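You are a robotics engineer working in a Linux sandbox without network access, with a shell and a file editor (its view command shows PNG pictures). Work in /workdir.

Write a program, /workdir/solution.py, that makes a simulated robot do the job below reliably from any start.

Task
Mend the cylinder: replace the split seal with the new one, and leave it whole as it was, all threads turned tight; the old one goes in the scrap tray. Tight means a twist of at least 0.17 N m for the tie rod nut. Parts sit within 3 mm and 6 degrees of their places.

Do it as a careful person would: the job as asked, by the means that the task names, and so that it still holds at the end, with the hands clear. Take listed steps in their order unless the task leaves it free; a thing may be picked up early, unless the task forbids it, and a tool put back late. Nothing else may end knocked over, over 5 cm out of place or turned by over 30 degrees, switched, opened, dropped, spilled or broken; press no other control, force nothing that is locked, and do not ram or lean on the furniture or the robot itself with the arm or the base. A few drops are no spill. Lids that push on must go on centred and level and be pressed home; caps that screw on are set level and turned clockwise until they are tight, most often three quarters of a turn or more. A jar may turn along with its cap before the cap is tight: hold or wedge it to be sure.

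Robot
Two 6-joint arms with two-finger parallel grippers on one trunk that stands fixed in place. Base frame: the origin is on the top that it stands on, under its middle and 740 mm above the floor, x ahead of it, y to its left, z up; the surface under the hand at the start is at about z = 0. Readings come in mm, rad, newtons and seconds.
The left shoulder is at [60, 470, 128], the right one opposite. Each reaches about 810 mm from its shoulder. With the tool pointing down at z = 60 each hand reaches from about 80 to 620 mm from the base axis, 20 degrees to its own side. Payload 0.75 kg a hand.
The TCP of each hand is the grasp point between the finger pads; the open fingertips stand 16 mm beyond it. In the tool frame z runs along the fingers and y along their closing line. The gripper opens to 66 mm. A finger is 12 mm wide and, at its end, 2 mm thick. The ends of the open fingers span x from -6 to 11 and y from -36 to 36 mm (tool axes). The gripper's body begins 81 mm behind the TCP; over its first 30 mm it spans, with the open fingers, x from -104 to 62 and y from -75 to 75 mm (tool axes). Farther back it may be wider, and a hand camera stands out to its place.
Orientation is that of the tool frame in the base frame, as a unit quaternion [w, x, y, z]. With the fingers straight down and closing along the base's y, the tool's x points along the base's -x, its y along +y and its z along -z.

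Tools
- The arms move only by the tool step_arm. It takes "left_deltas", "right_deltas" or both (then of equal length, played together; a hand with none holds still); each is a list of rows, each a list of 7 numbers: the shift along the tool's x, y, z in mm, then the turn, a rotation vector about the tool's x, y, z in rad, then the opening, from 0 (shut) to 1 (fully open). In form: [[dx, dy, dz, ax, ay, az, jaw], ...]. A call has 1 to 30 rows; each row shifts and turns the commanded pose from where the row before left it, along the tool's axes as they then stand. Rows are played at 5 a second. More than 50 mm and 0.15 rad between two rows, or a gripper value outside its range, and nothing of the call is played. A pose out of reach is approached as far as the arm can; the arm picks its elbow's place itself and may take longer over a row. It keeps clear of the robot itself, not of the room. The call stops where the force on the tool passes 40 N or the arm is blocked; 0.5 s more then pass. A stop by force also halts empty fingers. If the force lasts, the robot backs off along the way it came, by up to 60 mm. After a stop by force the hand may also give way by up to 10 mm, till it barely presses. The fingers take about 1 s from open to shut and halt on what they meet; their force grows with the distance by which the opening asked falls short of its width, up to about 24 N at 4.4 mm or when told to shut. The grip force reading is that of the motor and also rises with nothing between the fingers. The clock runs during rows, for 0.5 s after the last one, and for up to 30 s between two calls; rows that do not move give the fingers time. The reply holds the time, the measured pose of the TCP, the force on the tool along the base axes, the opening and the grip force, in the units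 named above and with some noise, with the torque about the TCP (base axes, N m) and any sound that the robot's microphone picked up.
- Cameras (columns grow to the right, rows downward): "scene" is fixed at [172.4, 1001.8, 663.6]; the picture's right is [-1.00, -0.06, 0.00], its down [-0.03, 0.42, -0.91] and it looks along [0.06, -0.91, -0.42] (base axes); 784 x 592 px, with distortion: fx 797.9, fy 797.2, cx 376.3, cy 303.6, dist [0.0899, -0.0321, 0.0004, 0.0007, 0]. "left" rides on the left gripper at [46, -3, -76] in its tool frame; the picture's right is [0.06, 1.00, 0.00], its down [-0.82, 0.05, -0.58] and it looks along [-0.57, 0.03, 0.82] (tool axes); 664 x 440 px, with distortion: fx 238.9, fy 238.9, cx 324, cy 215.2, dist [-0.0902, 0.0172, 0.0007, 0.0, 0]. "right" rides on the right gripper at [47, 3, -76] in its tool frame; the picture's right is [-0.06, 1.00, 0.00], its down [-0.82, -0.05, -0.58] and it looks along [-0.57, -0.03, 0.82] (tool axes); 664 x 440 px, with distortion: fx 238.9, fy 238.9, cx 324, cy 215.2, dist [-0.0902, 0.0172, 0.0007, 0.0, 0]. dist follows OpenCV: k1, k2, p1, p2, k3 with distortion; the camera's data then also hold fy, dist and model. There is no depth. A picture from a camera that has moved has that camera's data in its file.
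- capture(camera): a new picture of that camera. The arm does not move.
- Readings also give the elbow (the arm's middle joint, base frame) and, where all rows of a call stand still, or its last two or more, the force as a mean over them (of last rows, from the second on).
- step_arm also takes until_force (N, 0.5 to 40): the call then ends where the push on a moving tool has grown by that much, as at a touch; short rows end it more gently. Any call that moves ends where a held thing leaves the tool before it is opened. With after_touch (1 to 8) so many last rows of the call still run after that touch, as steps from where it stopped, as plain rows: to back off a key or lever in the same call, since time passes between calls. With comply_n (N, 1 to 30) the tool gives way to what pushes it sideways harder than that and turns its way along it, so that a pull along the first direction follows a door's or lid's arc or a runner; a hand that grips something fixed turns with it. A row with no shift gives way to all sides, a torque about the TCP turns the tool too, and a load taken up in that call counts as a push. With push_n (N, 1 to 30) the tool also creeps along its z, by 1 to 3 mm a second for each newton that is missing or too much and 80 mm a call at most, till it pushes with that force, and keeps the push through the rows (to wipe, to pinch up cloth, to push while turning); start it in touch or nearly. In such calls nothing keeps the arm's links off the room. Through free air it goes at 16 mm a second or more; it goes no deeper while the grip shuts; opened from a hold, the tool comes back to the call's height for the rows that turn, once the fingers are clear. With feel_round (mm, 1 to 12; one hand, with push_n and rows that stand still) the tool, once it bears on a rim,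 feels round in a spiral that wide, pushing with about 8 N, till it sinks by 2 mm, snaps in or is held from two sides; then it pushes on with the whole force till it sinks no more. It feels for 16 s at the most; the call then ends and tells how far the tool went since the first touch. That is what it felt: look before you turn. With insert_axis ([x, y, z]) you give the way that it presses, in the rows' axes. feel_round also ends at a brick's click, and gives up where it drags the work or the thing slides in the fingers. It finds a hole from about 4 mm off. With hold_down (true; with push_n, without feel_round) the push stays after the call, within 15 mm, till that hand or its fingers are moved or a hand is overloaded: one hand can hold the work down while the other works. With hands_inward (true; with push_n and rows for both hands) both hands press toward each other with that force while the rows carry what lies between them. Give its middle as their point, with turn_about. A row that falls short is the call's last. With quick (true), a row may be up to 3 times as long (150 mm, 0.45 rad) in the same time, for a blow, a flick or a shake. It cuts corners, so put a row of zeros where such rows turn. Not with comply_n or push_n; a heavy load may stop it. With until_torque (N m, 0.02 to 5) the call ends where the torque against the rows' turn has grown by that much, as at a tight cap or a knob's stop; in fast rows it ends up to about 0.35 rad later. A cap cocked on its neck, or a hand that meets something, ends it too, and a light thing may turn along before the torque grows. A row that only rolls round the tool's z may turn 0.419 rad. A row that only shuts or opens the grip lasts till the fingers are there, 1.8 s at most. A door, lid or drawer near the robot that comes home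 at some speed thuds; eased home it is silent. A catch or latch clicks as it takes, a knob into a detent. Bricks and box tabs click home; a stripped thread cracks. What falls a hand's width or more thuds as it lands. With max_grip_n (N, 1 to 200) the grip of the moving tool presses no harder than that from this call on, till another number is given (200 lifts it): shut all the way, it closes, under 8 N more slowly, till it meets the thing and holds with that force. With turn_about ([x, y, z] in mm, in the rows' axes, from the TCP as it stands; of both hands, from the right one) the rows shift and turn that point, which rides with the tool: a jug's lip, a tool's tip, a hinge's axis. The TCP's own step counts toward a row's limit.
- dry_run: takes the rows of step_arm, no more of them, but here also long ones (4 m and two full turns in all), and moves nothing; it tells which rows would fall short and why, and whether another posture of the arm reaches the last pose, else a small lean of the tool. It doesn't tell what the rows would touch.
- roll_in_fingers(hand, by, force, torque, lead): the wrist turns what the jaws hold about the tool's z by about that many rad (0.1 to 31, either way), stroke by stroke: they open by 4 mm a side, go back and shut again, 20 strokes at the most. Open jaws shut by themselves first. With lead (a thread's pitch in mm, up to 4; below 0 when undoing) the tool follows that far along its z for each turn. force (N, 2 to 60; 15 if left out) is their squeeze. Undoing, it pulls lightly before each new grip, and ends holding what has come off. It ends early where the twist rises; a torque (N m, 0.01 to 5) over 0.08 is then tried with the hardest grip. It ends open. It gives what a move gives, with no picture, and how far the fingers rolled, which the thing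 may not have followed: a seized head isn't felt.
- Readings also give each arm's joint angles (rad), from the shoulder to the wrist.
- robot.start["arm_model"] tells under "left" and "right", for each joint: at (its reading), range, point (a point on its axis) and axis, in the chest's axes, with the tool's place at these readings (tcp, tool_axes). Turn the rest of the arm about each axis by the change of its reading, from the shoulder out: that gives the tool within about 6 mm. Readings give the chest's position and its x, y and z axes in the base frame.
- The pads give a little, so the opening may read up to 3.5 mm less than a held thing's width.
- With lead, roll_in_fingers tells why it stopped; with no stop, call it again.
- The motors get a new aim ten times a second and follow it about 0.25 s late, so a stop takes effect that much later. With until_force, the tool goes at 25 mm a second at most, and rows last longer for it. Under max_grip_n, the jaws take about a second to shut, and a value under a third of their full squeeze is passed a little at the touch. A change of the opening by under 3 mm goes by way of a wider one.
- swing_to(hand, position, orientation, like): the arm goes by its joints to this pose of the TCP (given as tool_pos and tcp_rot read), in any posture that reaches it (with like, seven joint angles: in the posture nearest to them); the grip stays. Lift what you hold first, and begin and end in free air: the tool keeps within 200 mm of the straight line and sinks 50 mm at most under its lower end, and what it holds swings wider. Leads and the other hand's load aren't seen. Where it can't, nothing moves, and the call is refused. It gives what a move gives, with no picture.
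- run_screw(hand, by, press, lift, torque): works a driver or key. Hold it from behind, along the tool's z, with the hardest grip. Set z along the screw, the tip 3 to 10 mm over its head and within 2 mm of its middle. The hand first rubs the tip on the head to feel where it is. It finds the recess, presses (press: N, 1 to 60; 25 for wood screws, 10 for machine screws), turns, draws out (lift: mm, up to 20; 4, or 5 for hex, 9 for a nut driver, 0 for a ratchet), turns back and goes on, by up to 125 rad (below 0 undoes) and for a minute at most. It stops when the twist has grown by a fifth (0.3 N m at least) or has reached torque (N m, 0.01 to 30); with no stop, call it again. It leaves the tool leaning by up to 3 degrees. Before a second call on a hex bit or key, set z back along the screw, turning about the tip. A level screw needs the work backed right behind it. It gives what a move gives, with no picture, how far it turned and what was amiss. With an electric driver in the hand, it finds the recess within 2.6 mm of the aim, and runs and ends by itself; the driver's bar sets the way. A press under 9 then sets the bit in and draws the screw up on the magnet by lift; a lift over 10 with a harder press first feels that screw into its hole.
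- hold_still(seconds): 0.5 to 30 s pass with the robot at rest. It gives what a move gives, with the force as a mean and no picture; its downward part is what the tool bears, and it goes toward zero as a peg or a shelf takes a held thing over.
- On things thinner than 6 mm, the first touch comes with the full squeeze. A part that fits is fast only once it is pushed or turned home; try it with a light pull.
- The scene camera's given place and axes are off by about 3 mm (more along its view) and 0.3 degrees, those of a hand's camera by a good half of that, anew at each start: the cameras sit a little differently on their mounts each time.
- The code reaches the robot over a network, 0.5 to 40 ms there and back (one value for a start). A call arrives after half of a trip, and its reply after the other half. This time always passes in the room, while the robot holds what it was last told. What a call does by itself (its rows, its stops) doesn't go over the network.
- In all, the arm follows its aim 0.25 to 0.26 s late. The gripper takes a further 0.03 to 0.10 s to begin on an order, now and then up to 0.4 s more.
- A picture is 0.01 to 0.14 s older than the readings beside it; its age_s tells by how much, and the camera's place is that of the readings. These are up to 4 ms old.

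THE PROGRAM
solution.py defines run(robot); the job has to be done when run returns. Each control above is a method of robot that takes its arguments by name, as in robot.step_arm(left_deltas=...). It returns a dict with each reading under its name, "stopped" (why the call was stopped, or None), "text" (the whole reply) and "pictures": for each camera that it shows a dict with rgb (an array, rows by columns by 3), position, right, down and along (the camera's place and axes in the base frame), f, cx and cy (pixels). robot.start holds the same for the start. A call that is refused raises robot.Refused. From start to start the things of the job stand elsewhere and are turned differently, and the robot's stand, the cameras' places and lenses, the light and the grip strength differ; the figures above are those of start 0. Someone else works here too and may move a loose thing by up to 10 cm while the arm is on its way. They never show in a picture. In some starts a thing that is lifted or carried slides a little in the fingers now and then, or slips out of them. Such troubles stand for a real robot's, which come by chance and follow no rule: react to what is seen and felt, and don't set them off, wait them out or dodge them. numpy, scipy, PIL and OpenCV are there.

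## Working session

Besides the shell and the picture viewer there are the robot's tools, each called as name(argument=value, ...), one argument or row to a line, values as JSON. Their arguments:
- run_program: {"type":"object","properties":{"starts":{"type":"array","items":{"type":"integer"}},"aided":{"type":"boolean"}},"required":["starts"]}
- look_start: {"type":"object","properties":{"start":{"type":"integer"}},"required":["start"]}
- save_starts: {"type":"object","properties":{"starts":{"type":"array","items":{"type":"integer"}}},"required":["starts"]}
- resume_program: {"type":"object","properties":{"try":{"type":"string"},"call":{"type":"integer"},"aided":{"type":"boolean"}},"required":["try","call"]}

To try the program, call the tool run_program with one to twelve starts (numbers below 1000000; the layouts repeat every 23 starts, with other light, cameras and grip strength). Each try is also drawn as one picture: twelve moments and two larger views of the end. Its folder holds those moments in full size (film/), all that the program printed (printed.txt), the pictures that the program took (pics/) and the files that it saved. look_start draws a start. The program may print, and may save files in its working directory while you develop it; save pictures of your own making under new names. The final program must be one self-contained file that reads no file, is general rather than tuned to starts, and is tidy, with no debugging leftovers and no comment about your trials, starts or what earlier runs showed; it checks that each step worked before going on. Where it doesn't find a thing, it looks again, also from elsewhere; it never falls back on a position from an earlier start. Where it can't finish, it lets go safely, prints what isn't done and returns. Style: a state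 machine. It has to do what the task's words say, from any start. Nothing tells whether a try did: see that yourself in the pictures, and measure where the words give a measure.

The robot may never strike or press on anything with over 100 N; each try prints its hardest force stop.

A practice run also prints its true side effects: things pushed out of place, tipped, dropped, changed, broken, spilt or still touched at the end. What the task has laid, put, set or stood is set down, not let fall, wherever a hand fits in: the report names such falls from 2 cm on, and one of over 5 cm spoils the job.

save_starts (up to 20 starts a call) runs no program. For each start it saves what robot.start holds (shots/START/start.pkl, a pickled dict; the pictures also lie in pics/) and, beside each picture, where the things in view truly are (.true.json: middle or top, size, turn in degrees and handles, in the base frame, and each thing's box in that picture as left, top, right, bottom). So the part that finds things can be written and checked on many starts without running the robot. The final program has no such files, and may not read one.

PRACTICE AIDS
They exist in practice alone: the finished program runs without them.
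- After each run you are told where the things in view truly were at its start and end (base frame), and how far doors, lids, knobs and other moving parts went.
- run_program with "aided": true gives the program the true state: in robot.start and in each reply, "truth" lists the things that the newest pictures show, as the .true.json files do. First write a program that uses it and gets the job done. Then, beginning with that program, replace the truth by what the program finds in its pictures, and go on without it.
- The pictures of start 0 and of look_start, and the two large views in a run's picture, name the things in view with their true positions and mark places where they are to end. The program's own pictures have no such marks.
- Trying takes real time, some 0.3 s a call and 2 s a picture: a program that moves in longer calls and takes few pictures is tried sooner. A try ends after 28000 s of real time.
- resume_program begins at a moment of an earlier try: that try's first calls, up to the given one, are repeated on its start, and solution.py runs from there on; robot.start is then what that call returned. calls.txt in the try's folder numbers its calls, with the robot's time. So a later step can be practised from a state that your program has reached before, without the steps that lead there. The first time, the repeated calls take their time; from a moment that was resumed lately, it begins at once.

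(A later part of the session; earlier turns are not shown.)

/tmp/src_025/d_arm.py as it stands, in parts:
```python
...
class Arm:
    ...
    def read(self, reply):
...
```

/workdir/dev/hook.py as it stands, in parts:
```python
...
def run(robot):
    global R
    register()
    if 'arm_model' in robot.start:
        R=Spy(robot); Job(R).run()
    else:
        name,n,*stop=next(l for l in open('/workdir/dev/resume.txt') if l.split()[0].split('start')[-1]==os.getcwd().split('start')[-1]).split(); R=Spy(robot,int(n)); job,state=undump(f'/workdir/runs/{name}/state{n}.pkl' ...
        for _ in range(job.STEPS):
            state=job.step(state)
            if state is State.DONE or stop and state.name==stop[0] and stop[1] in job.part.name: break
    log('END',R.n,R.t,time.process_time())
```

```bash
cd /workdir; cat src/g_cell.py
```

```text
# --------------------------------------------------------------------------------------
# The parts, and what is known of the whole work place
# --------------------------------------------------------------------------------------


@dataclass(frozen=True, eq=False)
class Kind:
    """What a sort of part looks like, how it is held and how it goes on the cylinder."""
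    solids: list
    looks: tuple            # the patterns by which it is found
    corners: np.ndarray     # its outline from above
    height: float
    seat: float             # the height of its foot on the cylinder
    width: float            # the opening that is read when it is held
    opening: float          # the opening with which the fingers pass it on the cylinder
    contact: float          # the height on it at which the pads hold
    pad: tuple              # the same point in the tool's frame
    tilt: float             # the lean of the hand
    slant: float            # the hand's heading on the cylinder, give or take quarter turns; None for any
    hover: float            # how far over its seat it is free
    gates: tuple            # how far over its seat it meets a narrow place
    rest: float = 0.0       # how far over its seat it comes to rest when it is put on
    details: tuple = ()     # further solids, which show only from as near as the fingers
    stances: tuple = ()     # how it may come to rest after a fall, other than upright


def leaning(lean, turns, middle, height):
    """Poses of a part that leans each of these ways, with its middle at a height."""
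    return tuple(pose(Z * height, rot(Z * turn) @ rot(Y * lean)) @ pose(-Z * middle) for turn in np.radians(turns))


PAD = (3.5, 0, 10)
NUT_KIND = Kind(NUT, (NUT_LOOKS,), circle(11.5), 22, 132, 21.4, 28.7, 17, (0, 0, 10), 0.0, None, 34, (11,), 7, NUT_FACE,
                stances=leaning(np.pi, [0], 11, 11) + leaning(np.pi / 2, range(0, 360, 30), 11, 11)
                + leaning(0.93, range(0, 360, 30), 11, 12.8))
HEAD_KIND = Kind(HEAD, (HEAD_LOOKS,), box(50, 50, 24), 40, 110, 29.6, 42, 32, PAD, 0.25, None, 84, (64, 49, 28.5))
BARREL_KIND = Kind(BARREL, (BARREL_LOOKS, LYING_BARREL_LOOKS), circle(28.5), 80, 34, 55.3, 66, 62, PAD, 0.15, 0.0, 163,
                   (140, 72, 30), stances=leaning(np.pi / 2, range(0, 180, 15), 40, 28))
NEW_SEAL_KIND, OLD_SEAL_KIND = (
    Kind(solids, (looks,), circle(24.5), 14, 50, 47.2, 54, 11, (3, 0, 11), 0.97, np.pi / 4, 138, (124, 64, 15),
         stances=leaning(0.28, range(0, 360, 45), 7, 13.5))
    for solids, looks in ((NEW_SEAL, NEW_SEAL_LOOKS), (OLD_SEAL, OLD_SEAL_LOOKS)))
WHOLE = (BASE + placed(BARREL, pose(Z * BARREL_KIND.seat)) + placed(HEAD, pose(Z * HEAD_KIND.seat))
         + [solid for corner in TIE_RODS for solid in placed(NUT, pose([*corner, NUT_KIND.seat]))])
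FIXED_HULLS = (column(box(60, 80), 13), column(box(38, 54), 34), column(box(32, 32), 146), column(circle(8), 174))
MAST_HULLS = (column(circle(50), 110), column(box(80, 28, at=(-76, 0)), 440))
TRAY_HULL, TRAY_FLOOR = column(box(66, 56), 22), 4.0
PITCH, THREAD = 1.25, 7.0       # of the nuts: rise per turn, and rise until they are off
OVER_ROD = 205.0                # the height of the tool at which the fingers pass over the piston rod
SEATED = 2.5                    # the most that a part on its seat may seem to stand over it
LEAN_BACK, LEAN_ON = -0.6, 0.97  # how far a hand at the bench can lean each way: a quarter turn in all


def fallen(T):
    return T[2, 2] < 0.7


def lying(T):
    return abs(T[2, 2]) < 0.7


def azimuth(T):
    """The way that the top of a lying part points."""
    return float(np.arctan2(T[1, 2], T[0, 2]))


def askew(T, heading):
    """How far a lying part turns when fingers with this heading shut on its sides or on its ends."""
    return wrapped(4 * (heading - azimuth(T))) / 4 if lying(T) else 0.0


class Where(Enum):
    MOUNTED = auto()
    HELD = auto()
    ON_BENCH = auto()
    SCRAPPED = auto()
    LOST = auto()


class Part:
    def __init__(self, name, kind, cylinder, at=(0, 0)):
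        self.name, self.kind = name, kind
        self.home = self.pose = cylinder @ pose([*at, kind.seat])
        self.where = Where.MOUNTED
        self.hull = column(kind.corners, kind.height)
        self.in_hand = None     # its pose in the tool's frame while it is held
        self.taken_at = None    # the tool's pose when it was gripped
        self.heading = None     # that of the hand that set it down
        self.port = None        # the side of the head that has the port
        self.tight = kind is NUT_KIND

    @property
    def rise(self):
        return self.pose[2, 3] - self.home[2, 3]

    @property
    def middle(self):
        return self.pose @ pose(Z * self.kind.height / 2)

    @property
    def clear(self):
        """How far over the grip the fingertips are clear of it."""
        return self.kind.height - self.hold(self.pose)[0] + 14

    def hold(self, place):
        """The height on it and the point of the tool at which it is held when it rests at a place."""
        return (self.kind.height / 2 + 1, PAD) if fallen(place) else (self.kind.contact, self.kind.pad)

    def grip(self, place, heading, tilt=None):
        """The tool's pose that grips the part where it rests at a place."""
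        axes = hand_axes(heading, self.kind.tilt if tilt is None else tilt)
        contact, pad = self.hold(place)
        return pose(apply(place, Z * contact), axes) @ pose(-np.array(pad))

    def carried_to(self, place, heading=None):
        """The tool's pose that brings the held part to a place, turned there so that the hand has the heading."""
        tool = place @ inv(self.in_hand)
        if heading is None:
            return tool
        return pose(place[:3, 3], rot(Z * (heading - yaw_of(tool))) @ place[:3, :3]) @ inv(self.in_hand)

    def lowered_on(self, spot, heading, tilt=None):
        """The tool's pose at which the held part touches down on a spot.

        If no tilt is given, the part stands upright, or as near to that by quarter turns as the hand can lean."""
        if tilt is None:
            x, y, z = self.in_hand[:3, 2]
            tilts = np.arctan2(-x, -z) * (abs(y) < 0.7) + np.array([0, -1, 1, -2, 2]) * np.pi / 2
            tilt = next(t for t in tilts if LEAN_BACK - 0.25 < t < LEAN_ON + 0.25).clip(LEAN_BACK - 0.05, LEAN_ON + 0.03)
        axes = hand_axes(heading, tilt)
        hull = apply(pose(R=axes) @ self.in_hand, self.hull)
        return pose(spot - [*hull[:, :2].mean(0), hull[:, 2].min()], axes)

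    def at_rest(self, T, ground=0.0):
        """The pose in which it comes to rest from T on level ground: upright, on its side or on its top."""
        if not fallen(T):
            return upright(T, ground)
        half, lean = self.kind.height / 2, round(lean_of(T) / (np.pi / 2)) * np.pi / 2
        middle = [*apply(T, Z * half)[:2], ground + (self.kind.width / 2 if lying(T) else half)]
        return pose(middle, rot(Z * azimuth(T)) @ rot(Y * lean)) @ pose(-Z * half)


class Cell:
    """The arms, the bench and the parts: where all is, and the moves and looks that the job is made of."""

    FLOOR, SAG = 90.0, 8.0      # how high a hand crosses the bench, and how far it and its load may hang under that

    def __init__(self, robot):
        self.robot = robot
        self.arms = [Arm(robot, side) for side in ("left", "right")]
        self.fixtures = Room()
        self.cylinder = self.tray = self.held = None
        self.parts = []

    def room(self, without=None):
        room = Room(self.fixtures.heights)
        if self.tray is not None and without is not self.tray:
            room.add(apply(self.tray, TRAY_HULL))
        for part in self.parts:
            if part is not without and part.where in (Where.MOUNTED, Where.ON_BENCH):
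                room.add(apply(part.pose, part.hull))
        return room

    def map_bench(self, views):
        """Maps all that stands on the bench and has no part in the job."""
        known = [MAST_HULLS[0], apply(self.cylinder, FIXED_HULLS[0])]
        known += [apply(part.pose, part.hull) for part in self.parts if part.where is Where.ON_BENCH]
        known += [] if self.tray is None else [apply(self.tray, TRAY_HULL)]
        self.fixtures.carve(views, known)
        for hull in (*MAST_HULLS, *(apply(self.cylinder, hull) for hull in FIXED_HULLS)):
            self.fixtures.add(hull)

    def in_tray(self, T):
        return self.tray is not None and (abs(apply(inv(self.tray), T[:3, 3])[:2]) < [55, 45]).all()

    def ground(self, T):
        """The height of the level ground under a place: the base plate, the tray or the bench."""
        if (abs(apply(inv(self.cylinder), T[:3, 3])[:2]) < [60, 80]).all():
            return 10.0
        return TRAY_FLOOR if self.in_tray(T) else 0.0

    def assembly(self, without=None):
        """The solids of the cylinder as it now stands, in its own frame."""
        solids = BASE + placed(ROD, pose(Z * ROD_SEAT))
        for part in self.parts:
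            if part is not without and part.where is Where.MOUNTED:
                solids = solids + placed(part.kind.solids, inv(self.cylinder) @ part.pose)
        return solids

    # Moving

    @staticmethod
    def lookout(arm, y=400, z=300):
        """A pose over the arm's own side of the bench, from which its camera looks at the middle."""
        side = np.sign(arm.chain.points[0][1])
        return pose([250, side * y, z], hand_axes(-side * np.pi / 2))

    def hover(self, arm, y, z):
        """Takes an arm from one of its lookouts, or from where it starts, straight to another."""
        self.arm = arm
        arm.follow(arm.sweep(arm.angles, arm.posture(self.lookout(arm, y, z)), 30))

    def tour(self):
        """Leads each hand in over the middle of the bench and back, with halts for looking."""
        for arm in self.arms:
            for y, z in ((400, 300), (230, 290), (60, 280)):
                self.hover(arm, y, z)
                yield arm
            self.hover(arm, 400, 300)

    def withdraw(self, arm):
        self.arm = arm
        if np.linalg.norm(difference(self.lookout(arm), arm.tool)[:3]) > 25:
            self.travel(self.lookout(arm))

    def use(self, arm):
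        """Makes this the working arm, with the other one out of its way."""
        for other in self.arms:
            if other is not arm:
                self.withdraw(other)
        self.arm = arm

    def route(self, first, goal):
        """A way for the hand from a posture up, across and down to the goal, no higher than is needed; or None."""
        arm, room, points = self.arm, self.room(), hand_points(self.arm.opening)
        if self.held:
            points = np.vstack([points, apply(self.held.in_hand, self.held.hull)])
        try:
            ladders = [[first], [arm.posture(goal)]]
        except OutOfReach:
            return None
        start = arm.tool_at(first)
        floor, best, best_merit = min(apart(start, goal), self.FLOOR), None, 2.5
        bent = [[], []]
        for level in np.arange(min(start[2, 3], goal[2, 3]), 350, 15):
            for ladder, off_plumb in zip(ladders, bent):
                height = level - arm.tool_at(ladder[-1])[2, 3]
                if height > 3:
                    rungs, straight = arm.climb(ladder[-1], height)
                    ladder += rungs
                    off_plumb += rungs if off_plumb or not straight else []
            ups, downs = ladders
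            across = arm.sweep(ups[-1], downs[-1], 30)
            tools = [arm.tool_at(angles) for angles in (ups[-1], *across)]
            tools += [between(a, b, 0.5) for a, b in zip(tools, tools[1:])]
            swept = np.vstack([apply(tool, points) for tool in tools]) - Z * self.SAG
            gap = min(room.clearance(apply(arm.tool_at(angles), points)) for angles in (*bent[0], *bent[1], ups[-1]))
            gap = min(gap, room.clearance(swept), 16)
            merit = gap + 0.001 * min(swept[:, 2].min(), floor)
            if merit > best_merit:
                best, best_merit = ups[1:] + across + downs[-2::-1], merit
            if gap == 16 and swept[:, 2].min() >= floor:
                break
        return best

    def travel(self, goal):
        """Takes the hand to the goal: directly, or else by way of a place where it has room to turn."""
        arm = self.arm
        for stops in ([], [self.lookout(arm, 230, 290)], [self.lookout(arm)]):
            path = [arm.angles]
            for stop in (*stops, goal):
                leg = path and self.route(path[-1], stop)
                path = leg and path + leg
            if path:
                return arm.follow(path[1:])
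        raise Trouble(f"the {arm.side} hand has no free way to {goal[:3, 3].round()}")

    def rise(self, height, pace=10):
        self.arm.move(raised(self.arm.tool, height), pace)

    # Holding

    def holds(self, part):
        return abs(self.arm.opening - part.kind.width) < 3.5

    def take(self, part):
        """Shuts the fingers on a part."""
        arm = self.arm
        arm.relax()
        arm.set_jaw(0)
        if not self.holds(part):
            opening = arm.opening
            arm.set_jaw(part.kind.opening)
            raise Trouble(f"the fingers shut to {opening:.0f} mm, not on the {part.name}")
        squared = nudged(part.middle, [0, 0, 0, 0, 0, askew(part.pose, yaw_of(arm.tool))])
        part.in_hand = inv(arm.tool) @ squared @ inv(part.middle) @ part.pose
        part.in_hand[1, 3] -= apply(part.in_hand, Z * part.hold(part.pose)[0])[1]
        part.where, part.taken_at, self.held = Where.HELD, arm.tool, part

    def lose(self):
        """Gives up the held part as lost. A nut may land on its top, and is taken to have until it is seen otherwise."""
        part = self.held
        place = upright(self.load) @ part.kind.stances[0] if part.kind is NUT_KIND else self.load
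        self.let_go(Where.LOST, place, part.kind.opening)

    def let_go(self, where, place, opening):
        part, self.held = self.held, None
        part.where, part.pose, part.heading = where, place, yaw_of(self.arm.tool)
        self.arm.relax()
        self.arm.set_jaw(opening)

    @property
    def load(self):
        """The pose of the held part."""
        return self.arm.tool @ self.held.in_hand

    @property
    def load_rise(self):
        return self.load[2, 3] - self.held.home[2, 3]

    @property
    def load_is_over_seat(self):
        return apart(self.load, self.held.home) < 12

    # Looking

    def sight(self, search=8, needed=False):
        """Takes a picture with the working hand, and corrects by it where the hand and its load are."""
        view, others = self.arm.look(), []
        if self.held:
            if not self.holds(self.held):
                raise Trouble(f"the {self.held.name} has left the fingers")
            self.see_load(view)
            others = [(self.held.kind.solids, self.load)]
        for reach in (search, 30) if needed else (search,):
            if self.arm.locate(view, self.assembly(), self.cylinder, others, reach):
                return view
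        if needed:
            raise Trouble("the cylinder is not seen as it should be")
        return view

    def see_load(self, view):
        """Finds how the held part lies in the fingers, where it may slide down and swing about the pads."""
        part, tool, guess = self.held, self.arm.tool, self.load
        solids, others = [*part.kind.solids, *part.kind.details], [(self.assembly(), self.cylinder)]
        to_nudge = np.kron(np.eye(2), tool[:3, :3])
        to_nudge[:3, 3:] = -cross_matrix(guess[:3, 3] - apply(tool, part.kind.pad)) @ tool[:3, :3]
        spread = to_nudge @ np.diag(np.square([2, 1, 3, 0.015, 0.08, 0.03])) @ to_nudge.T

        def fit(drop, swing):
            start = raised(nudged(guess, to_nudge @ [0, 0, 0, 0, swing, 0]), -drop)
            return Fit([view], solids, start, spread, others, search=6)
        best = fit(0, 0)
        if best.support < 0.72:
            slid = max((fit(drop, swing) for drop in (0, 4, 8) for swing in (0, -0.14, 0.14)), key=lambda f: f.support)
            best = slid if slid.support > best.support + 0.06 else best
        if best.support > 0.45:
            part.in_hand = inv(tool) @ best.pose

    def rod_follows(self, view):
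        """Whether the piston rod has come up with the held seal."""
        others = [(self.held.kind.solids, self.load), (BASE, self.cylinder)]
        stayed, lifted = (Fit([view], ROD, T, [1, 1, 1, 0.01, 0.01, 0.001], others, search=3)
                          for T in (raised(self.cylinder, ROD_SEAT), self.load @ pose(Z * (ROD_SEAT - self.held.kind.seat))))
        return lifted.support > stayed.support + 0.15

    def see_mounted(self, view, part, rises):
        """Looks for a part on the cylinder: at about these heights over its seat, or cocked. Tells whether it is there."""
        others, middle = [(self.assembly(part), self.cylinder)], Z * part.kind.height / 2
        guesses = [raised(part.home, rise) for rise in rises] + [part.home @ T for T in part.kind.stances if not fallen(T)]
        fit = max((Fit([view], part.kind.solids, guess, [1, 1, 3, 0.02, 0.02, 0.03], others, search=6) for guess in guesses),
                  key=lambda f: f.support - 0.3 * lean_of(f.pose))
        if fit.support < 0.5 or fit.count < 15:
            return False
        rise = (apply(fit.pose, middle) - apply(part.home, middle))[2]
        part.where, part.pose = Where.MOUNTED, raised(part.home, rise * (rise > SEATED))
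        return True

    def see_cylinder(self, view):
        """Looks for the whole cylinder. From then on, places are reckoned from where this view shows it."""
        for score, guess in CYLINDER_LOOKS.candidates(view, np.array([280, 0]), 450):
            if score > CYLINDER_LOOKS.least:
                fit = Fit([view], WHOLE, guess, [8, 8, 3, 0.004, 0.004, 0.1], search=8)
                if fit.support > 0.55:
                    self.cylinder = upright(fit.pose)
                    view.camera = self.cylinder @ inv(fit.pose) @ view.camera
                    return True
        return False

    def see_tray(self, views, around, reach):
        found = [TRAY_LOOKS.candidates(view, around[:2, 3], reach, 1)[0] for view in views]
        score, place = max(found, key=lambda candidate: candidate[0])
        if score > TRAY_LOOKS.least:
            self.tray = place
        return score > TRAY_LOOKS.least

    def tray_is_there(self, view):
        """Whether the view shows the tray's floor all round the place of its middle."""
        floor = np.vstack([circle(radius, 24) for radius in (15, 30, 42)])
        pixels = view.project(apply(self.tray, np.c_[floor, np.full(len(floor), TRAY_FLOOR)]))
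        u, v = np.round(pixels[view.shows(pixels)]).astype(int).T
        layers = colour_layers(view)
        return len(u) > 15 and layers["orange"][v, u].mean() > 0.5 and layers["bench"][v, u].mean() < 0.15

    def see_in_tray(self, view, seal):
        fit = Fit([view], [Round(24, 0, 14, ANY, "th", bore=13)], upright(seal.pose, TRAY_FLOOR),
                  [8, 8, 2, 0.03, 0.03, 0.001], search=30)
        return fit.support > 0.45 and fit.count > 20 and self.in_tray(fit.pose)

    def see_standing(self, views, part, reach):
        """Looks for a part on the bench, at its place and within reach of it. Tells whether it was found.

        The outline of a nut or of a fallen part is easily mistaken, so that its colours have to agree as well."""
        fit = self.fit_standing(views[-1], part, part.pose) if part.where is Where.ON_BENCH else None
        if not fit or fit.support < 0.55:
            finds = [(self.fit_standing(view, part, place), score) for view in views for looks in part.kind.looks
                     for score, place in looks.candidates(view, part.pose[:2, 3], reach, 8) if score > looks.least]
            finds = [(fit.support - (1.1 - score) / 2 * (part.kind is NUT_KIND or fallen(fit.pose)), fit)
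                     for fit, score in finds if fit]
            merit, fit = max(finds, key=lambda find: find[0], default=(0, None))
            if merit < 0.55:
                return False
        turn = wrapped(4 * (yaw_of(fit.pose) - yaw_of(part.pose))) / 4 * (part.kind is HEAD_KIND)
        standing = pose(fit.pose[:3, 3], rot(Z * (yaw_of(part.pose) + turn)))
        part.pose, part.where = fit.pose if fallen(fit.pose) else standing, Where.ON_BENCH
        if part.kind is HEAD_KIND:
            self.see_port(fit.views[0], part)
        return True

    def could_show(self, view, part, place):
        """Whether a part at a place would be near enough to be told, in plain sight and not where another one is."""
        eye, middle = view.camera[:3, 3], place @ pose(Z * part.kind.height / 2)
        near = part.kind.width * view.focal[0] > 11 * np.linalg.norm(middle[:3, 3] - eye)
        return near and not self.fixtures.hides(middle[:3, 3], eye) and all(
            apart(other.middle, middle) > 14 for other in self.parts if other is not part and other.where is Where.ON_BENCH)

    def fit_standing(self, view, part, guess):
        """The best fit of a part that rests near a guessed place, or None."""
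        kind, others, ground = part.kind, [(self.assembly(), self.cylinder)], self.ground(guess)

        def fitted(T):
            turn = 0.2 if fallen(T) else 0.12 if kind is HEAD_KIND else 0.001
            return Fit([view], kind.solids, T, [5, 5, 2.5, 0.015, 0.015, turn], others, search=14)

        def credit(fit):
            """Of stances that look alike, the one taken so far wins, and else one on its foot or on its side."""
            axis = fit.pose[:3, 2]
            unlikely = fallen(fit.pose) and abs(axis[2]) > 0.3
            return fit.support + (0.08 if axis @ part.pose[:3, 2] > 0.9 else -0.1 * unlikely)
        if not self.could_show(view, part, guess):
            return None
        best = fitted(part.at_rest(guess, ground))
        if best.support < 0.65 or kind is NUT_KIND and (best.support < 0.88 or part.where is Where.LOST):
            under = pose([*apply(best.pose if best.support > 0.4 else guess, Z * kind.height / 2)[:2], ground])
            best = max(best, *(fitted(under @ T) for T in (pose(R=rot(Z * yaw_of(guess))), *kind.stances)), key=credit)
        return best if best.count >= 16 and self.could_show(view, part, best.pose) else None

    @staticmethod
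    def see_port(view, head):
        """Tells the four sides of the head apart by the blue collar of its port."""
        blue, shares = colour_layers(view)["blue"], []
        collar = np.mgrid[46:52, -7:8:2, 14:22:2].reshape(3, -1).T
        for side in range(4):
            pixels = view.project(apply(head.pose @ pose(R=rot(Z * side * np.pi / 2)), collar))
            u, v = np.round(pixels[view.shows(pixels)]).astype(int).T
            shares.append(blue[v, u].sum() / len(collar))
        side = int(np.argmax(shares))
        if shares[side] > 0.12 and sorted(shares)[-2] < 0.04:
            head.port = side if head.port is None else head.port
            head.pose = head.pose @ pose(R=rot(Z * (side - head.port) * np.pi / 2))
```

```bash
cd /workdir; cat src/h_plan.py src/e_bench.py; cat dev/stress.py
```

```text
# --------------------------------------------------------------------------------------
# Choosing arms, grips and places
# --------------------------------------------------------------------------------------

HEADINGS = np.radians(np.arange(-180, 180, 15))
SCRAP_TILT = 0.6


@dataclass
class Grip:
    cost: float
    arm: Arm
    heading: float
    tilt: float


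def cheapest(grips):
    return min((grip for grip in grips if grip and grip.cost < np.inf), key=lambda grip: grip.cost, default=None)


def strain(arm, *goals):
    """How awkward the worst of these poses is for an arm; infinite if one is out of reach."""
    worst = 0.0
    for goal in goals:
        try:
            _, _, elbow, roll, pitch, twist = arm.posture(goal)
        except OutOfReach:
            return np.inf
        worst = max(worst, 4 * max(0, 1.1 - elbow) + 2 * max(0, elbow - 2.4) + 0.5 * abs(roll)
                    + 4 * max(0, 0.7 - pitch) + 0.2 * abs(twist) + 3 * max(0, abs(twist) - 2.4))
    return worst


def crowding(room, tool, opening):
    """How near the hand comes to other things; infinite if it would meet one."""
    gap = room.clearance(apply(tool, hand_points(opening)))
    return np.inf if gap < 4 else 0.15 * max(0, 24 - gap)


def wide_opening(part):
    return min(FULL_OPENING, part.kind.width + 15)


class Planner:
    def __init__(self, cell):
        self.cell = cell
        self.reserved = np.empty((0, 3))    # points that the hand will need when the seals are changed

    def surroundings(self):
        """The room without the cylinder, within which the hand works by fixed, narrow ways."""
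        room = self.cell.room()
        room.heights[room.mask(apply(self.cell.cylinder, column(box(62, 62), 0)))] = 0
        return room

    def at_cylinder(self, part, arm):
        """The best grip of this arm for taking a part off the cylinder or putting it on."""
        kind, room = part.kind, self.surroundings()
        headings = [arm.bearing(part.home)]
        if kind.slant is not None:
            headings = wrapped(yaw_of(self.cell.cylinder) + kind.slant + np.arange(4) * np.pi / 2)
        grips = []
        for heading in headings:
            tool = part.grip(part.home, heading)
            top = raised(tool, max(kind.hover + 4, OVER_ROD - tool[2, 3]))
            cost = crowding(room, tool, kind.opening) + strain(arm, tool, top)
            grips.append(Grip(cost, arm, heading, kind.tilt))
        return cheapest(grips)

    def on_bench(self, part, place, arm, room, tilt, extra=lambda heading: 0.0, headings=HEADINGS):
        """The best grip of this arm on a part that rests at a place; extra is a further cost of each heading."""
        grips, best = [], None
        for heading in headings:
            aside = abs(wrapped(heading - arm.bearing(place)))
            if aside < 2.7:
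                cost = crowding(room, part.grip(place, heading, tilt), wide_opening(part)) + 0.1 * aside
                grips.append(Grip(cost - 0.5 * (heading == part.heading), arm, heading, tilt))
        for grip in sorted(grips, key=lambda grip: grip.cost):
            if grip.cost < (best.cost if best else np.inf):
                tool = part.grip(place, grip.heading, tilt)
                grip.cost += strain(arm, tool, raised(tool, 70))
                grip.cost += extra(grip.heading) if grip.cost < np.inf else 0
                best = cheapest([best, grip])
        return best

    def at_tray(self, seal, arm):
        tray = self.cell.tray
        return self.on_bench(seal, raised(tray, 14), arm, self.cell.room(tray), SCRAP_TILT)

    def delivery(self, part, arm):
        """The best grip of this arm for bringing a part to where it belongs."""
        return self.at_tray(part, arm) if part.kind is OLD_SEAL_KIND else self.at_cylinder(part, arm)

    def removal(self, part):
        """The grip for taking a part off; for the old seal, by an arm that also reaches the tray if one does."""
        grips = [self.at_cylinder(part, arm) for arm in self.cell.arms]
        for grip in filter(None, grips) if part.kind is OLD_SEAL_KIND else ():
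            onward = self.at_tray(part, grip.arm)
            grip.cost += onward.cost if onward else 10
        grip = cheapest(grips)
        if not grip:
            raise Trouble(f"neither hand can get at the {part.name}")
        return grip

    def fitting(self, part):
        """The heading with which the part goes on the cylinder as it is now held, or None."""
        arm = self.cell.arm
        grip = self.at_cylinder(part, arm)
        if not grip:
            return None
        tool = part.carried_to(part.home, None if part.kind is HEAD_KIND else grip.heading)
        lean = np.pi - lean_of(tool)
        if abs(lean - grip.tilt) > 0.12 or strain(arm, tool, raised(tool, part.kind.hover)) == np.inf:
            return None
        return yaw_of(tool)

    def direct(self, part, place):
        """The grip on a part on the bench with which it can go straight to where it belongs, if there is one."""
        room, grips = self.cell.room(part), []
        headings = (*HEADINGS, *([] if part.heading is None else [part.heading]))
        for arm in self.cell.arms:
            goal = self.delivery(part, arm)

            def onward(heading):
                """The head must go back turned as it was, and the barrel does so if that comes easily."""
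                as_it_was = heading + yaw_of(part.home) - yaw_of(place)
                if part.kind is not HEAD_KIND:
                    return goal.cost + 2 * (part.kind is BARREL_KIND and abs(wrapped(as_it_was - goal.heading)) > 0.08)
                tool = part.grip(part.home, as_it_was)
                return strain(arm, tool, raised(tool, part.kind.hover))
            if goal:
                grips.append(self.on_bench(part, place, arm, room, goal.tilt, onward, headings))
        return cheapest(grips)

    def righting(self, part, place):
        """The grip on a fallen part from which leaning the hand the other way turns it a quarter toward upright."""
        room, top = self.cell.room(part), azimuth(place)
        ways = ((LEAN_BACK, [top]), (LEAN_ON, [top + np.pi])) if lying(place) else ((LEAN_ON, HEADINGS),)
        return cheapest(self.on_bench(part, place, arm, room, tilt, headings=headings)
                        for arm in self.cell.arms for tilt, headings in ways)

    def fetching(self, part, place):
        return self.righting(part, place) if fallen(place) else self.direct(part, place)

    def shifting(self, part):
        """Any grip on a part, to move it to where there is more room; the hand leans only if it has to."""
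        room, place = self.cell.room(part), part.pose
        headings = HEADINGS + (azimuth(place) if lying(place) else 0)
        headings = [heading for heading in headings if abs(askew(place, heading)) < 0.6]
        if lying(place) and part.kind.height > FULL_OPENING:
            headings = [azimuth(place), azimuth(place) + np.pi]
        return cheapest(self.on_bench(part, place, arm, room, tilt,
                                      lambda heading: 2 * abs(tilt) + 6 * abs(askew(place, heading)), headings)
                        for arm in self.cell.arms for tilt in np.linspace(LEAN_BACK, LEAN_ON, 9))

    def reserve(self, old_seal, new_seal):
        """Keeps room free for the leaning hand that changes the seals."""
        removal = self.removal(old_seal)
        wanted = [(old_seal.home, removal), (self.cell.tray, self.at_tray(old_seal, removal.arm)),
                  (new_seal.pose, self.direct(new_seal, new_seal.pose))]
        self.reserved = np.vstack([apply(old_seal.grip(place, grip.heading, grip.tilt), hand_points(FULL_OPENING))
                                   for place, grip in wanted if grip])

    def free_spots(self, part, room):
        """Spots with room for a part, the handiest first: for the working arm, and for the one that fetches it."""
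        radius = np.linalg.norm(part.kind.corners, axis=1).max()
        spots = np.mgrid[60:560:15, -560:561:15, 0:1].reshape(3, -1).T.astype(float)
        space = room.clearance(spots[:, None]) - radius
        low = self.reserved[self.reserved[:, 2] < part.kind.height + 25]
        if len(low):
            space = np.minimum(space, np.linalg.norm(spots[:, None, :2] - low[::3, :2], axis=2).min(1) - radius)
        merit = np.minimum(space, 50) - 0.06 * np.linalg.norm(spots - self.cell.cylinder[:3, 3], axis=1)
        for arm in [self.cell.arm] if self.delivery(part, self.cell.arm) else self.cell.arms:
            reach = np.linalg.norm(spots[:, :2] - arm.chain.points[0][:2], axis=1)
            merit -= 0.3 * np.maximum(0, abs(reach - 360) - 90)
        merit[space < 12] = -np.inf
        chosen = []
        while len(chosen) < 40 and merit.max() > -np.inf:
            chosen.append(spots[merit.argmax()])
            merit[np.linalg.norm(spots - chosen[-1], axis=1) < 25] = -np.inf
        return chosen

    def parking(self, part):
        """A spot for the held part, if possible one from which it is easily fetched again, and the hand's heading."""
        arm, room = self.cell.arm, self.cell.room()
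        spots = self.free_spots(part, room)
        for to_set, to_fetch in ((1.5, 4), (3, 8), (8, None)):
            for spot in spots:
                for heading in arm.bearing(pose(spot)) + np.array([0, 0.5, -0.5, 1, -1, 1.5, -1.5]):
                    tool = part.lowered_on(spot, heading)
                    if crowding(room, tool, wide_opening(part)) + strain(arm, tool, raised(tool, 60)) > to_set:
                        continue
                    place = part.at_rest(tool @ part.in_hand)
                    grip = to_fetch and self.fetching(part, place)
                    if (not to_fetch or grip and grip.cost < to_fetch) and self.cell.route(arm.angles, raised(tool, 25)):
                        return spot, heading
                    if not lying(place):
                        break
        raise Trouble(f"there is no room to set the {part.name} down")

    def viewpoint(self, place):
        """An arm and a pose from which its camera looks down on a place, or None."""
        room, arms = self.cell.room(), [self.cell.arm] if self.cell.held else self.cell.arms
        for height in (270, 230, 190):
            for arm in sorted(arms, key=lambda a: np.linalg.norm(a.chain.points[0] - place[:3, 3])):
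                for back in (60, 0, 120):
                    tool = pose([*place[:2, 3], height], hand_axes(arm.bearing(place))) @ pose(X * back)
                    if crowding(room, tool, FULL_OPENING) + strain(arm, tool) < 1.8:
                        return arm, tool
        return None
# --------------------------------------------------------------------------------------
# The room on the bench
# --------------------------------------------------------------------------------------


def hand_points(opening):
    """Points on the hand's surface, in the tool's frame."""
    points = []
    for back in np.arange(0, 97, 12.0):
        for x in (max(-2 - 0.36 * back, -24), min(9 + 0.2 * back, 24)):
            for y in (opening / 2, opening / 2 + min(1.5 + 0.42 * back, 30)):
                points += [(x, y, 16 - back), (x, -y, 16 - back)]
    for (x0, x1), half, (z0, z1) in (((-104, 62), 75, (-111, -81)), ((-104, 50), 50, (-260, -111))):
        axes = [np.linspace(a, b, int((b - a) / 17) + 2) for a, b in ((x0, x1), (-half, half), (z0, z1))]
        grid = np.stack(np.meshgrid(*axes), -1).reshape(-1, 3)
        points += list(grid[((grid == grid.min(0)) | (grid == grid.max(0))).any(1)])
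    return np.array(points)


def circle(radius, count=16):
    angles = np.arange(count) * 2 * np.pi / count
    return radius * np.c_[np.cos(angles), np.sin(angles)]


def column(corners, top):
    """Points round an upright body over these corners."""
    return np.vstack([np.c_[corners, np.full(len(corners), z)] for z in (0, top / 2, top)])


class Room:
    """How high things stand on the bench, cell by cell, and how far points keep from them."""

    CELL, STEP, HEADROOM, UNSEEN = 4.0, 5.0, 6.0, 268.0
    CORNER, SHAPE, LEVELS = np.array([-160.0, -720.0]), (220, 360), 90

    def __init__(self, heights=None):
        self.heights = np.zeros(self.SHAPE, np.float32) if heights is None else heights.copy()
        self.field = None

    def cells(self, points):
        cells = np.round((points[..., :2] - self.CORNER) / self.CELL)
        return cells.clip(0, np.array(self.SHAPE) - 1).astype(np.int32)

    def mask(self, corners):
        mask = np.zeros(self.SHAPE, np.uint8)
        return cv2.fillConvexPoly(mask, cv2.convexHull(self.cells(corners)[:, ::-1].copy()), 1) > 0

    def hides(self, point, eye):
        """Whether something stands in the line of sight to a point."""
        ray = np.linspace(point, eye, 60)
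        return (self.heights[tuple(self.cells(ray).T)] > ray[:, 2] + 15).any()

    def add(self, points):
        """Stands the hull of these points on the bench."""
        mask = self.mask(points)
        self.heights[mask] = np.maximum(self.heights[mask], points[:, 2].max())
        self.field = None

    def bounds(self, view, bare):
        """For each cell, the least height at which the view shows bare bench behind it."""
        places = np.indices(self.SHAPE).reshape(2, -1).T * self.CELL + self.CORNER
        bounds = np.full(len(places), self.UNSEEN, np.float32)
        for height in (190, 140, 100, 70, 45, 25, 12, 0):
            points = apply(inv(view.camera), np.c_[places, np.full(len(places), height)])
            pixels = view.pixels(points)
            u, v = np.round(pixels).astype(int).clip(0, [view.width - 1, view.height - 1]).T
            bounds[(points[:, 2] > 50) & view.shows(pixels) & bare[v, u]] = height
        return bounds.reshape(self.SHAPE)

    def carve(self, views, known):
        """Takes the heights that two views vouch for, leaving out the known things, given by their hulls."""
        bounds = []
        for view in views:
            bare = np.uint8((colour_layers(view)["bench"] > 0.5) & (view.rgb.max(2) < 243))
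            bare = cv2.erode(cv2.morphologyEx(bare, cv2.MORPH_OPEN, np.ones((5, 5))), np.ones((3, 3)))
            for hull in known:
                if apply(inv(view.camera), hull)[:, 2].min() > 50 and hull[:, 2].max() < 30:
                    outline = cv2.convexHull(np.int32(view.project(hull)))
                    cv2.polylines(cv2.fillConvexPoly(bare, outline, 1), [outline], True, 1, 9)
            bounds.append(self.bounds(view, bare > 0))
        self.heights = np.sort(bounds, axis=0)[1]
        for hull in known:
            self.heights[cv2.dilate(np.uint8(self.mask(hull)), np.ones((5, 5))) > 0] = 0
        self.heights = cv2.morphologyEx(self.heights, cv2.MORPH_OPEN, np.ones((3, 3)))
        self.heights = cv2.morphologyEx(self.heights, cv2.MORPH_CLOSE, np.ones((7, 7)))
        self.lean_back()

    def lean_back(self):
        """What is tall at the far side of the bench is a leaflet, which faces the robot and leans away from it."""
        for i in range(self.cells(np.array([300, 0]))[0], self.SHAPE[0]):
            before = cv2.dilate(self.heights[i - 1:i], np.ones((1, 1 + 2 * (i % 2))))[0]
            self.heights[i] = np.minimum(self.heights[i], np.maximum(before, 40) + 1.7 * self.CELL)
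        self.field = None

    def clearance(self, points):
        """The least level distance from each set of points to what stands as high as they are."""
        if self.field is None:
            tops = np.where(self.heights > 0, self.heights + self.HEADROOM, -1)
            self.field = np.array([cv2.distanceTransform(np.uint8(tops < level * self.STEP), cv2.DIST_L2, 5)
                                   for level in range(self.LEVELS)]).clip(0, 100) * self.CELL
        i, j = np.moveaxis(self.cells(points), -1, 0)
        return self.field[(points[..., 2] / self.STEP).astype(int).clip(0, self.LEVELS - 1), i, j].min(-1)
S=int(os.getcwd().split('start')[-1]); RNG=np.random.default_rng(S+1000*int(os.getcwd().split('/')[-1][:3]))
class D: left=None; cell=None; open_rows=0; n=0; done={}
CHANCE={'nut':.15,'other':.75}; MOST=2
@wrap(Cell,'take')
def _(old,cell,part):
    old(cell,part); D.cell=cell; key=(part.name,apart(part.pose,part.home)<12); D.key=key
    D.left=RNG.uniform(30,280) if RNG.random()<CHANCE['nut' if part.kind is NUT_KIND else 'other'] and D.done.get(key,0)<MOST and not fallen(part.pose) else None
@wrap(Arm,'rows')
def _(old,arm,commands):
    rows=old(arm,commands)
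    for r in rows[len(rows)-D.open_rows:]: r[6]=min(1,(arm.opening+9)/66)
    return rows
@wrap(Arm,'play')
def _(old,arm,path,*a,**k):
    cell=D.cell
    if D.left is None or not cell.held: return old(arm,path,*a,**k)
    P=np.array([arm.tool_at(q)[:3,3] for q in (arm.angles,*path)]); d=np.cumsum(np.linalg.norm(np.diff(P,axis=0),axis=1))
    if d[-1]<D.left: D.left-=d[-1]; return old(arm,path,*a,**k)
    i=int(np.searchsorted(d,D.left)); path=(path+path[-1:]*2)[:min(30,i+3)]; D.left=None; D.open_rows=3; part=cell.held; D.done[D.key]=D.done.get(D.key,0)+1
    try: old(arm,path,*a,**k)
    finally: D.open_rows=0
    arm.set_jaw(0); R.hold_still(seconds=1.5); R.capture(camera='scene')
    log('#### DROP',R.n,part.name,'off' if D.key[1] else 'on','from',(cell.load[:3,3]-cell.cylinder[:3,3]).round(),'truth',R.true(tname(part),cell.load[:3,3]*[1,1,0]),'cyl',cell.cylinder[:2,3]+shift(cell)[:2])
    raise Trouble('dropped')
@wrap(Job,'step')
def _(old,job,state):
    if state in (State.SCREW,State.TIGHTEN) and len([n for n in job.nuts if n.where is Where.MOUNTED])>=1: log('#### REACHED NUTS'); return State.DONE
    return old(job,state)
```

```bash
cd /workdir; python3 - <<'E'
s=open('dev/hook.py').read()
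s=s.replace("if 'arm_model' in robot.start:","if 'left' in robot.start.get('pictures',{}) and 'right' in robot.start.get('pictures',{}):")
open('dev/hook.py','w').write(s)
E
cat tools/mocks.sh; cat tools/build.py; python3 tools/build.py dev/hook.py; (cd tools; timeout 500 bash mocks.sh 0 24/1/1/1 > /tmp/mocks.txt 2>&1; tail -30 /tmp/mocks.txt)
```

```text
#!/bin/bash
cd /workdir/tools; printf '%s\n' "$@" | xargs -P2 -n1 python3 mock.py 2>&1 | cut -c1-${W:-380}
import sys,glob
parts=[open(f).read().strip('\n') for f in sorted(glob.glob('/workdir/src/*.py'))]
parts+=[open(f).read().strip('\n') for f in sys.argv[1:]]
open('/workdir/solution.py','w').write('\n\n\n'.join(parts)+'\n')
OK  0/None cyl [243.   0.] tray [ 263. -176.] seal [121. -71.] steps 74 link 80  elbow 0.66 cpu 93
    GRIP split seal r [248.  -5.] h135 t1.0; SCRAP split seal r [ 263. -178.] h105 t0.6; FETCH new seal r [117. -77.] h60 t1.0; FIT new seal r [272. -30.] h135 t1.0
OK  24/1 cyl [ 247. -104.] tray [ 257. -396.] seal [ 371. -146.] steps 112 link 50  elbow 1.00 cpu 140
    moved head [ 498. -350.]; FELL nut 1 [-130. -119.   11.] lean 1.6 az 48; FETCH nut 1 r [ 120. -200.] h106 t0.0; FETCH nut 1 r [ 115. -220.] h138 t0.0; PARK nut 1 r [ 483. -337.] h-11 t0.0; FETCH nut 1 r [ 478. -344.] h-101 t0.6; PARK nut 1 r [ 478. -341.] h75 t1.0; FETCH nut 1 r [ 480. -335.] h-15 t0.0; FIT nut 1 r [275. -76.] h61 t0.0; FELL nut 2 [ -99. -145.   11.] lean 1
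```

```bash
cd /workdir; cat src/d_arm.py
```

```text
# --------------------------------------------------------------------------------------
# One arm: its kinematics, the error of its readings, and motion that allows for friction
# --------------------------------------------------------------------------------------

DOWN = np.diag([-1.0, 1.0, -1.0])
FULL_OPENING = 66.0


def hand_axes(heading, tilt=0.0):
    """The tool pointing down, then leant by tilt so that it points toward the heading."""
    return rot(Z * heading) @ rot(-Y * tilt) @ DOWN


def cross_matrix(v):
    return np.cross(np.eye(3), v)


def between(a, b, share):
    return nudged(a, share * difference(b, a))


class Chain:
    """The arm's joints, from the model that the robot gives."""

    def __init__(self, start, side):
        model = start["arm_model"][side]
        self.used = [i for i, axis in enumerate(model["axis"]) if np.linalg.norm(axis) > 0.5]
        chest = pose(start["chest position"], nearest_rotation(np.array(start["chest axes"]).T))
        self.rest = np.array(model["at"])[self.used]
        self.limits = np.array(model["range"])[self.used]
        self.points = apply(chest, np.array(model["point"])[self.used])
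        self.axes = unit(np.array(model["axis"])[self.used]) @ chest[:3, :3].T
        self.tool = chest @ pose(model["tcp"], nearest_rotation(np.array(model["tool_axes"]).T))

    def forward(self, angles):
        """The tool's pose and the Jacobian."""
        T, axes, points = np.eye(4), [], []
        for axis, point, turn in zip(self.axes, self.points, angles - self.rest):
            axes.append(T[:3, :3] @ axis)
            points.append(apply(T, point))
            R = rot(axis * turn)
            T = T @ pose(point - R @ point, R)
        T, axes = T @ self.tool, np.array(axes)
        return T, np.hstack([np.cross(axes, T[:3, 3] - np.array(points)), axes]).T

    def inverse(self, goal, angles):
        """The joint angles for a pose, near the given ones; None if it is out of reach."""
        scale = np.array([1, 1, 1, 200, 200, 200])
        for _ in range(40):
            T, J = self.forward(angles)
            miss, J = difference(goal, T) * scale, J * scale[:, None]
            if abs(miss).max() < 0.01:
                within = (angles > self.limits[:, 0] + 0.03) & (angles < self.limits[:, 1] - 0.03)
                return angles if within.all() else None
            step = np.linalg.solve(J.T @ J + 4 * np.eye(6), J.T @ miss)
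            angles = angles + step * min(1, 0.4 / abs(step).max())
        return None


class PoseError:
    """A Kalman filter for the step from the tool's pose as read to its true pose.

    Its state: joint offsets, joint sag under gravity, a shift of the world, a shift of the tool, and
    a remainder that wanders as the arm moves."""

    SPREAD = np.r_[0.012, 0.012, 0.015, 0.03, 0.03, 0.04, [0.01] * 6, 7, 7, 2, 0.003, 0.003, 0.01,
                   0.7, 0.7, 0.7, 0.003, 0.003, 0.003]
    REMAINDER = np.array([0.8, 0.8, 0.8, 0.006, 0.006, 0.006])

    def __init__(self, chain):
        self.chain = chain
        self.state = np.zeros(30)
        self.covariance = np.diag(np.r_[self.SPREAD, self.REMAINDER] ** 2)

    def design(self, angles):
        T, J = self.chain.forward(angles)
        weight_at = T[:3, :3] @ [-15, 0, -110]
        levers = J.T @ np.r_[-Z, np.cross(weight_at, -Z)]
        world, tool = np.eye(6), np.kron(np.eye(2), T[:3, :3])
        world[:3, 3:] = -cross_matrix(T[:3, 3] - [250, 0, 0])
        return np.hstack([J, J * levers / [400, 400, 300, 60, 60, 15], world, tool, np.eye(6)])

    def at(self, angles):
        return self.design(angles) @ self.state

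    def doubt(self, angles):
        H = self.design(angles)
        return H @ self.covariance @ H.T

    def wander(self, distance):
        kept = np.exp(-distance / 500 - 0.01)
        self.state[24:] *= kept
        self.covariance[24:] *= kept
        self.covariance[:, 24:] *= kept
        self.covariance[24:, 24:] += np.diag((1 - kept ** 2) * self.REMAINDER ** 2)

    def learn(self, angles, change, covariance):
        """Takes in that the error at these angles is now known to differ by change, with this covariance."""
        H, before = self.design(angles), self.doubt(angles)
        gain = self.covariance @ H.T @ np.linalg.inv(before)
        self.state += gain @ change
        self.covariance += gain @ (covariance - before) @ gain.T


class Trouble(Exception):
    """A step did not work out."""


class OutOfReach(Trouble):
    pass


class Arm:
    PLAY = np.array([3.2, 15.0, 8.5, 3.0, 5.0, 3.0]) / 1000     # how far a command leads a moving joint
    STICK = np.array([4.5, 21.0, 12.0, 5.5, 8.0, 5.0]) / 1000   # the lead at which a joint breaks loose
    JERK = np.array([1.0, 3.5, 1.6, 2.0, 2.5, 2.0]) / 1000      # how far off it then comes to rest

    def __init__(self, robot, side):
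        self.robot, self.side = robot, side
        self.chain = Chain(robot.start, side)
        self.sense = np.sign(self.chain.axes[0][2])     # the left arm's joints count the other way
        self.error = PoseError(self.chain)
        self.angles = self.chain.rest
        self.lead = np.zeros(6)
        self.read(robot.start)
        self.jaw = min(self.opening, FULL_OPENING)
        self.mount = inv(self.tool) @ View(robot.start["pictures"][side]).reported

    def read(self, reply):
        side, before = self.side, self.angles
        w, *vector = unit(np.array(reply[side + "_tcp_rot"], float))
        vector = np.array(vector)
        told = pose(reply[side + "_tool_pos"], np.eye(3) + 2 * cross_matrix(vector) @ (w * np.eye(3) + cross_matrix(vector)))
        angles = np.array(reply[side + "_joint angles"])[self.chain.used]
        T, J = self.chain.forward(angles)
        weights = np.array([0.05] * 3 + [0.0008] * 3) ** -2.0
        self.angles = angles + np.linalg.solve((J.T * weights) @ J + np.eye(6) / 0.0006 ** 2,
                                               J.T @ (weights * difference(told, T)))
        self.opening = float(reply[side + "_width"])
        self.force, self.moment = np.array(reply[side + "_ft_force"]), np.array(reply[side + "_moment"])
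        self.grip_force = float(reply[side + "_grasp_force"])
        self.stopped, self.reply = reply.get("stopped"), reply
        self.error.wander(abs(self.angles - before) @ [400, 400, 300, 200, 200, 60])
        return self.angles - before

    @property
    def tool(self):
        """The best estimate of the tool's true pose."""
        return self.tool_at(self.angles)

    @property
    def twist(self):
        """The last joint's angle, clockwise as the hand sees it."""
        return self.angles[5] * self.sense

    def bearing(self, T):
        """The heading from the shoulder to a place."""
        return float(np.arctan2(*(T[:2, 3] - self.chain.points[0][:2])[::-1]))

    def angles_for(self, goal, near):
        for _ in range(2):
            near = self.chain.inverse(nudged(goal, -self.error.at(near)), near)
            if near is None:
                raise OutOfReach(f"the {self.side} hand cannot reach {goal[:3, 3].round()}")
        return near

    def climb(self, angles, height):
        """Joint angles that take the tool straight up from a posture, or else by the shoulder alone.

        Tells also whether the way is straight."""
        try:
            path = self.line(angles, raised(self.tool_at(angles), height), 20)
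            if path[-1][2] > 0.5:
                return path, True
        except OutOfReach:
            pass
        return [angles + np.eye(6)[1] * height / self.chain.forward(angles)[1][2, 1]], False

    def rows(self, commands):
        """The rows that take the command through these joint angles."""
        poses = [self.chain.forward(angles)[0] for angles in (self.angles + self.lead, *commands)]
        changes = [inv(before) @ after for before, after in zip(poses, poses[1:])]
        return [[*T[:3, 3], *rot_log(T[:3, :3]), self.jaw / FULL_OPENING] for T in changes]

    def play(self, path, touching=False, **options):
        """Moves through a list of joint angles, each command leading its joint by the play.

        In free air, a joint that has slid some way shows anew where its friction lies."""
        previous, lead, run, commands = self.angles, self.lead, np.zeros(6), []
        for angles in path:
            step = np.where(abs(angles - previous) > 0.0002, angles - previous, 0)
            way = np.sign(step)
            lead = np.where(way != 0, way * np.maximum(way * lead, self.PLAY), lead)
            run = np.where(run * way < 0, 0, run) + step
            previous = previous + step
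            commands.append(previous + lead)
        self.send(self.rows(commands), **options)
        lead, sliding = commands[-1] - self.angles, np.sign(run) * self.PLAY
        if not touching:
            blend = sliding + 0.5 * (lead - sliding).clip(-self.PLAY, self.PLAY)
            lead = np.where(abs(run) > 2 * self.PLAY, blend, lead).clip(-self.STICK, self.STICK)
        self.lead = lead * (not self.stopped)
        if self.stopped:
            raise Trouble(self.stopped)

    def send(self, rows, **options):
        rows = [[float(value) for value in row] for row in rows]
        return self.read(self.robot.step_arm(**{self.side + "_deltas": rows}, **options))

    def posture(self, goal):
        """Joint angles for a pose, elbow up and wrist bent down."""
        shoulder = self.chain.points[0]
        bearing = np.arctan2(*(goal[:2, 3] - 230 * goal[:2, 2] - shoulder[:2])[::-1])
        twist = wrapped(bearing - yaw_of(goal))
        angles = np.array([bearing * self.sense, 0.2, 1.7, 0, 1.2, twist * self.sense])
        seed = self.chain.forward(angles)[0]
        for share in (0.5, 1):
            angles = self.angles_for(between(seed, goal, share), angles)
        if angles[4] < 0.2 or not 0.45 < angles[2] < 2.95:
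            raise OutOfReach(f"the {self.side} arm is ill placed at {goal[:3, 3].round()}")
        return angles

    def tool_at(self, angles):
        return nudged(self.chain.forward(angles)[0], self.error.at(angles))

    def line(self, angles, goal, pace):
        """Joint angles along the straight line from these to a pose, pace millimetres apart."""
        here, path = self.tool_at(angles), [angles]
        step = difference(goal, here)
        count = int(max(np.linalg.norm(step[:3]) / pace, np.linalg.norm(step[3:]) / 0.1)) + 1
        for k in range(1, count + 1):
            path.append(self.angles_for(between(here, goal, k / count), path[-1]))
        return path[1:]

    def sweep(self, first, last, pace):
        """Joint angles from one posture to another, all joints moving evenly."""
        speeds = [self.chain.forward(angles)[1] @ (last - first) for angles in (first, (first + last) / 2, last)]
        count = int(max(max(np.linalg.norm(v[:3]) / pace, np.linalg.norm(v[3:]) / 0.1) for v in speeds)) + 1
        return list(np.linspace(first, last, count + 1)[1:])

    def follow(self, path, **options):
        """Plays a path of any length."""
        path = path + path[-1:]
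        for k in range(0, len(path), 30):
            self.play(path[k:k + 30], **options)

    def move(self, goal, pace=20.0, **options):
        self.follow(self.line(self.angles, goal, pace), **options)

    def settle(self, goal, point=(0, 0, 0), within=(0.6, 0.6, 2.5), angle=0.015, tries=6):
        """Creeps to the goal, until the given point of the tool is within the given misses."""
        allowed = np.r_[within, angle, angle, angle]
        for _ in range(tries):
            tool = self.tool
            miss = difference(goal @ pose(point), tool @ pose(point))
            if (abs(miss) < allowed).all():
                return True
            J = self.chain.forward(self.angles)[1]
            J[:3] -= cross_matrix(tool[:3, :3] @ np.asarray(point, float)) @ J[3:]
            step = self.gentlest_step(J / allowed[:, None], miss / allowed)
            self.play([self.angles + step * share for share in (0.7, 1, 1)])
        return False

    def gentlest_step(self, J, miss):
        """Of all sets of joints to move, the one that should leave the least miss; reversals are rough."""
        best, best_cost = None, np.inf
        for choice in range(1, 64):
            joints = [j for j in range(6) if choice >> j & 1]
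            step = np.zeros(6)
            step[joints] = np.linalg.lstsq(J[:, joints], miss, rcond=None)[0]
            roughness = (step != 0) * (0.6 * self.JERK + 0.05 * abs(np.sign(step) * self.PLAY - self.lead))
            cost = np.sum((miss - J @ step) ** 2) + np.sum((J * roughness) ** 2)
            if cost < best_cost:
                best, best_cost = step, cost
        return best

    def relax(self, goal=None):
        """Takes the lead off the joints, so that they creep toward the goal or not at all."""
        angles = self.angles if goal is None else self.angles_for(goal, self.angles)
        self.send(self.rows([angles]))
        self.lead = angles - self.angles

    def set_jaw(self, opening, **options):
        self.jaw = min(opening, FULL_OPENING)
        self.lead = self.lead - self.send([[0, 0, 0, 0, 0, 0, self.jaw / FULL_OPENING]], **options)

    def roll(self, angle, pause=0, **options):
        """Turns the last joint alone, clockwise for a positive angle, then rests some rows. Tells how far it went."""
        count, jaw = int(abs(angle) / 0.41) + 1, self.jaw / FULL_OPENING
        moved = self.send([[0, 0, 0, 0, 0, angle / count, jaw]] * count + [[0] * 6 + [jaw]] * pause, **options)
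        self.lead = np.r_[self.lead[:5] - moved[:5], np.sign(moved[5]) * self.PLAY[5]] * (not self.stopped)
        return abs(moved[5])

    def look(self):
        view = View(self.robot.capture(camera=self.side)["pictures"][self.side])
        self.place_view(view)
        return view

    def place_view(self, view):
        tool = self.tool
        view.camera = tool @ self.mount
        Fingers(self.opening).hide(view, tool)

    def calibrate(self, view):
        """Finds where the camera sits on the hand from the outline of the open fingers."""
        view.camera, view.hidden[:] = self.mount, 0
        fit = Fit([view], [Fingers(self.opening)], np.eye(4), [2.5] * 3 + [0.003] * 3, search=12)
        if fit.support > 0.6:
            self.mount = inv(fit.pose) @ self.mount
        self.place_view(view)
        return fit.support > 0.6

    def locate(self, view, solids, T, others=(), search=8):
        """Corrects the tool's pose by a fixed body in the view. Gives the fit, or None if it is not seen."""
        to_body = -np.eye(6)
        to_body[:3, 3:] = cross_matrix(T[:3, 3] - self.tool[:3, 3])
        fit = Fit([view], solids, T, to_body @ self.error.doubt(self.angles) @ to_body.T, others, search)
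        if fit.support < 0.5 or fit.count < 40:
            return None
        to_tool = np.linalg.inv(to_body)
        change = difference(T @ inv(fit.pose) @ self.tool, self.tool)
        self.error.learn(self.angles, change, to_tool @ np.linalg.inv(fit.information) @ to_tool.T)
        self.place_view(view)
        return fit
```

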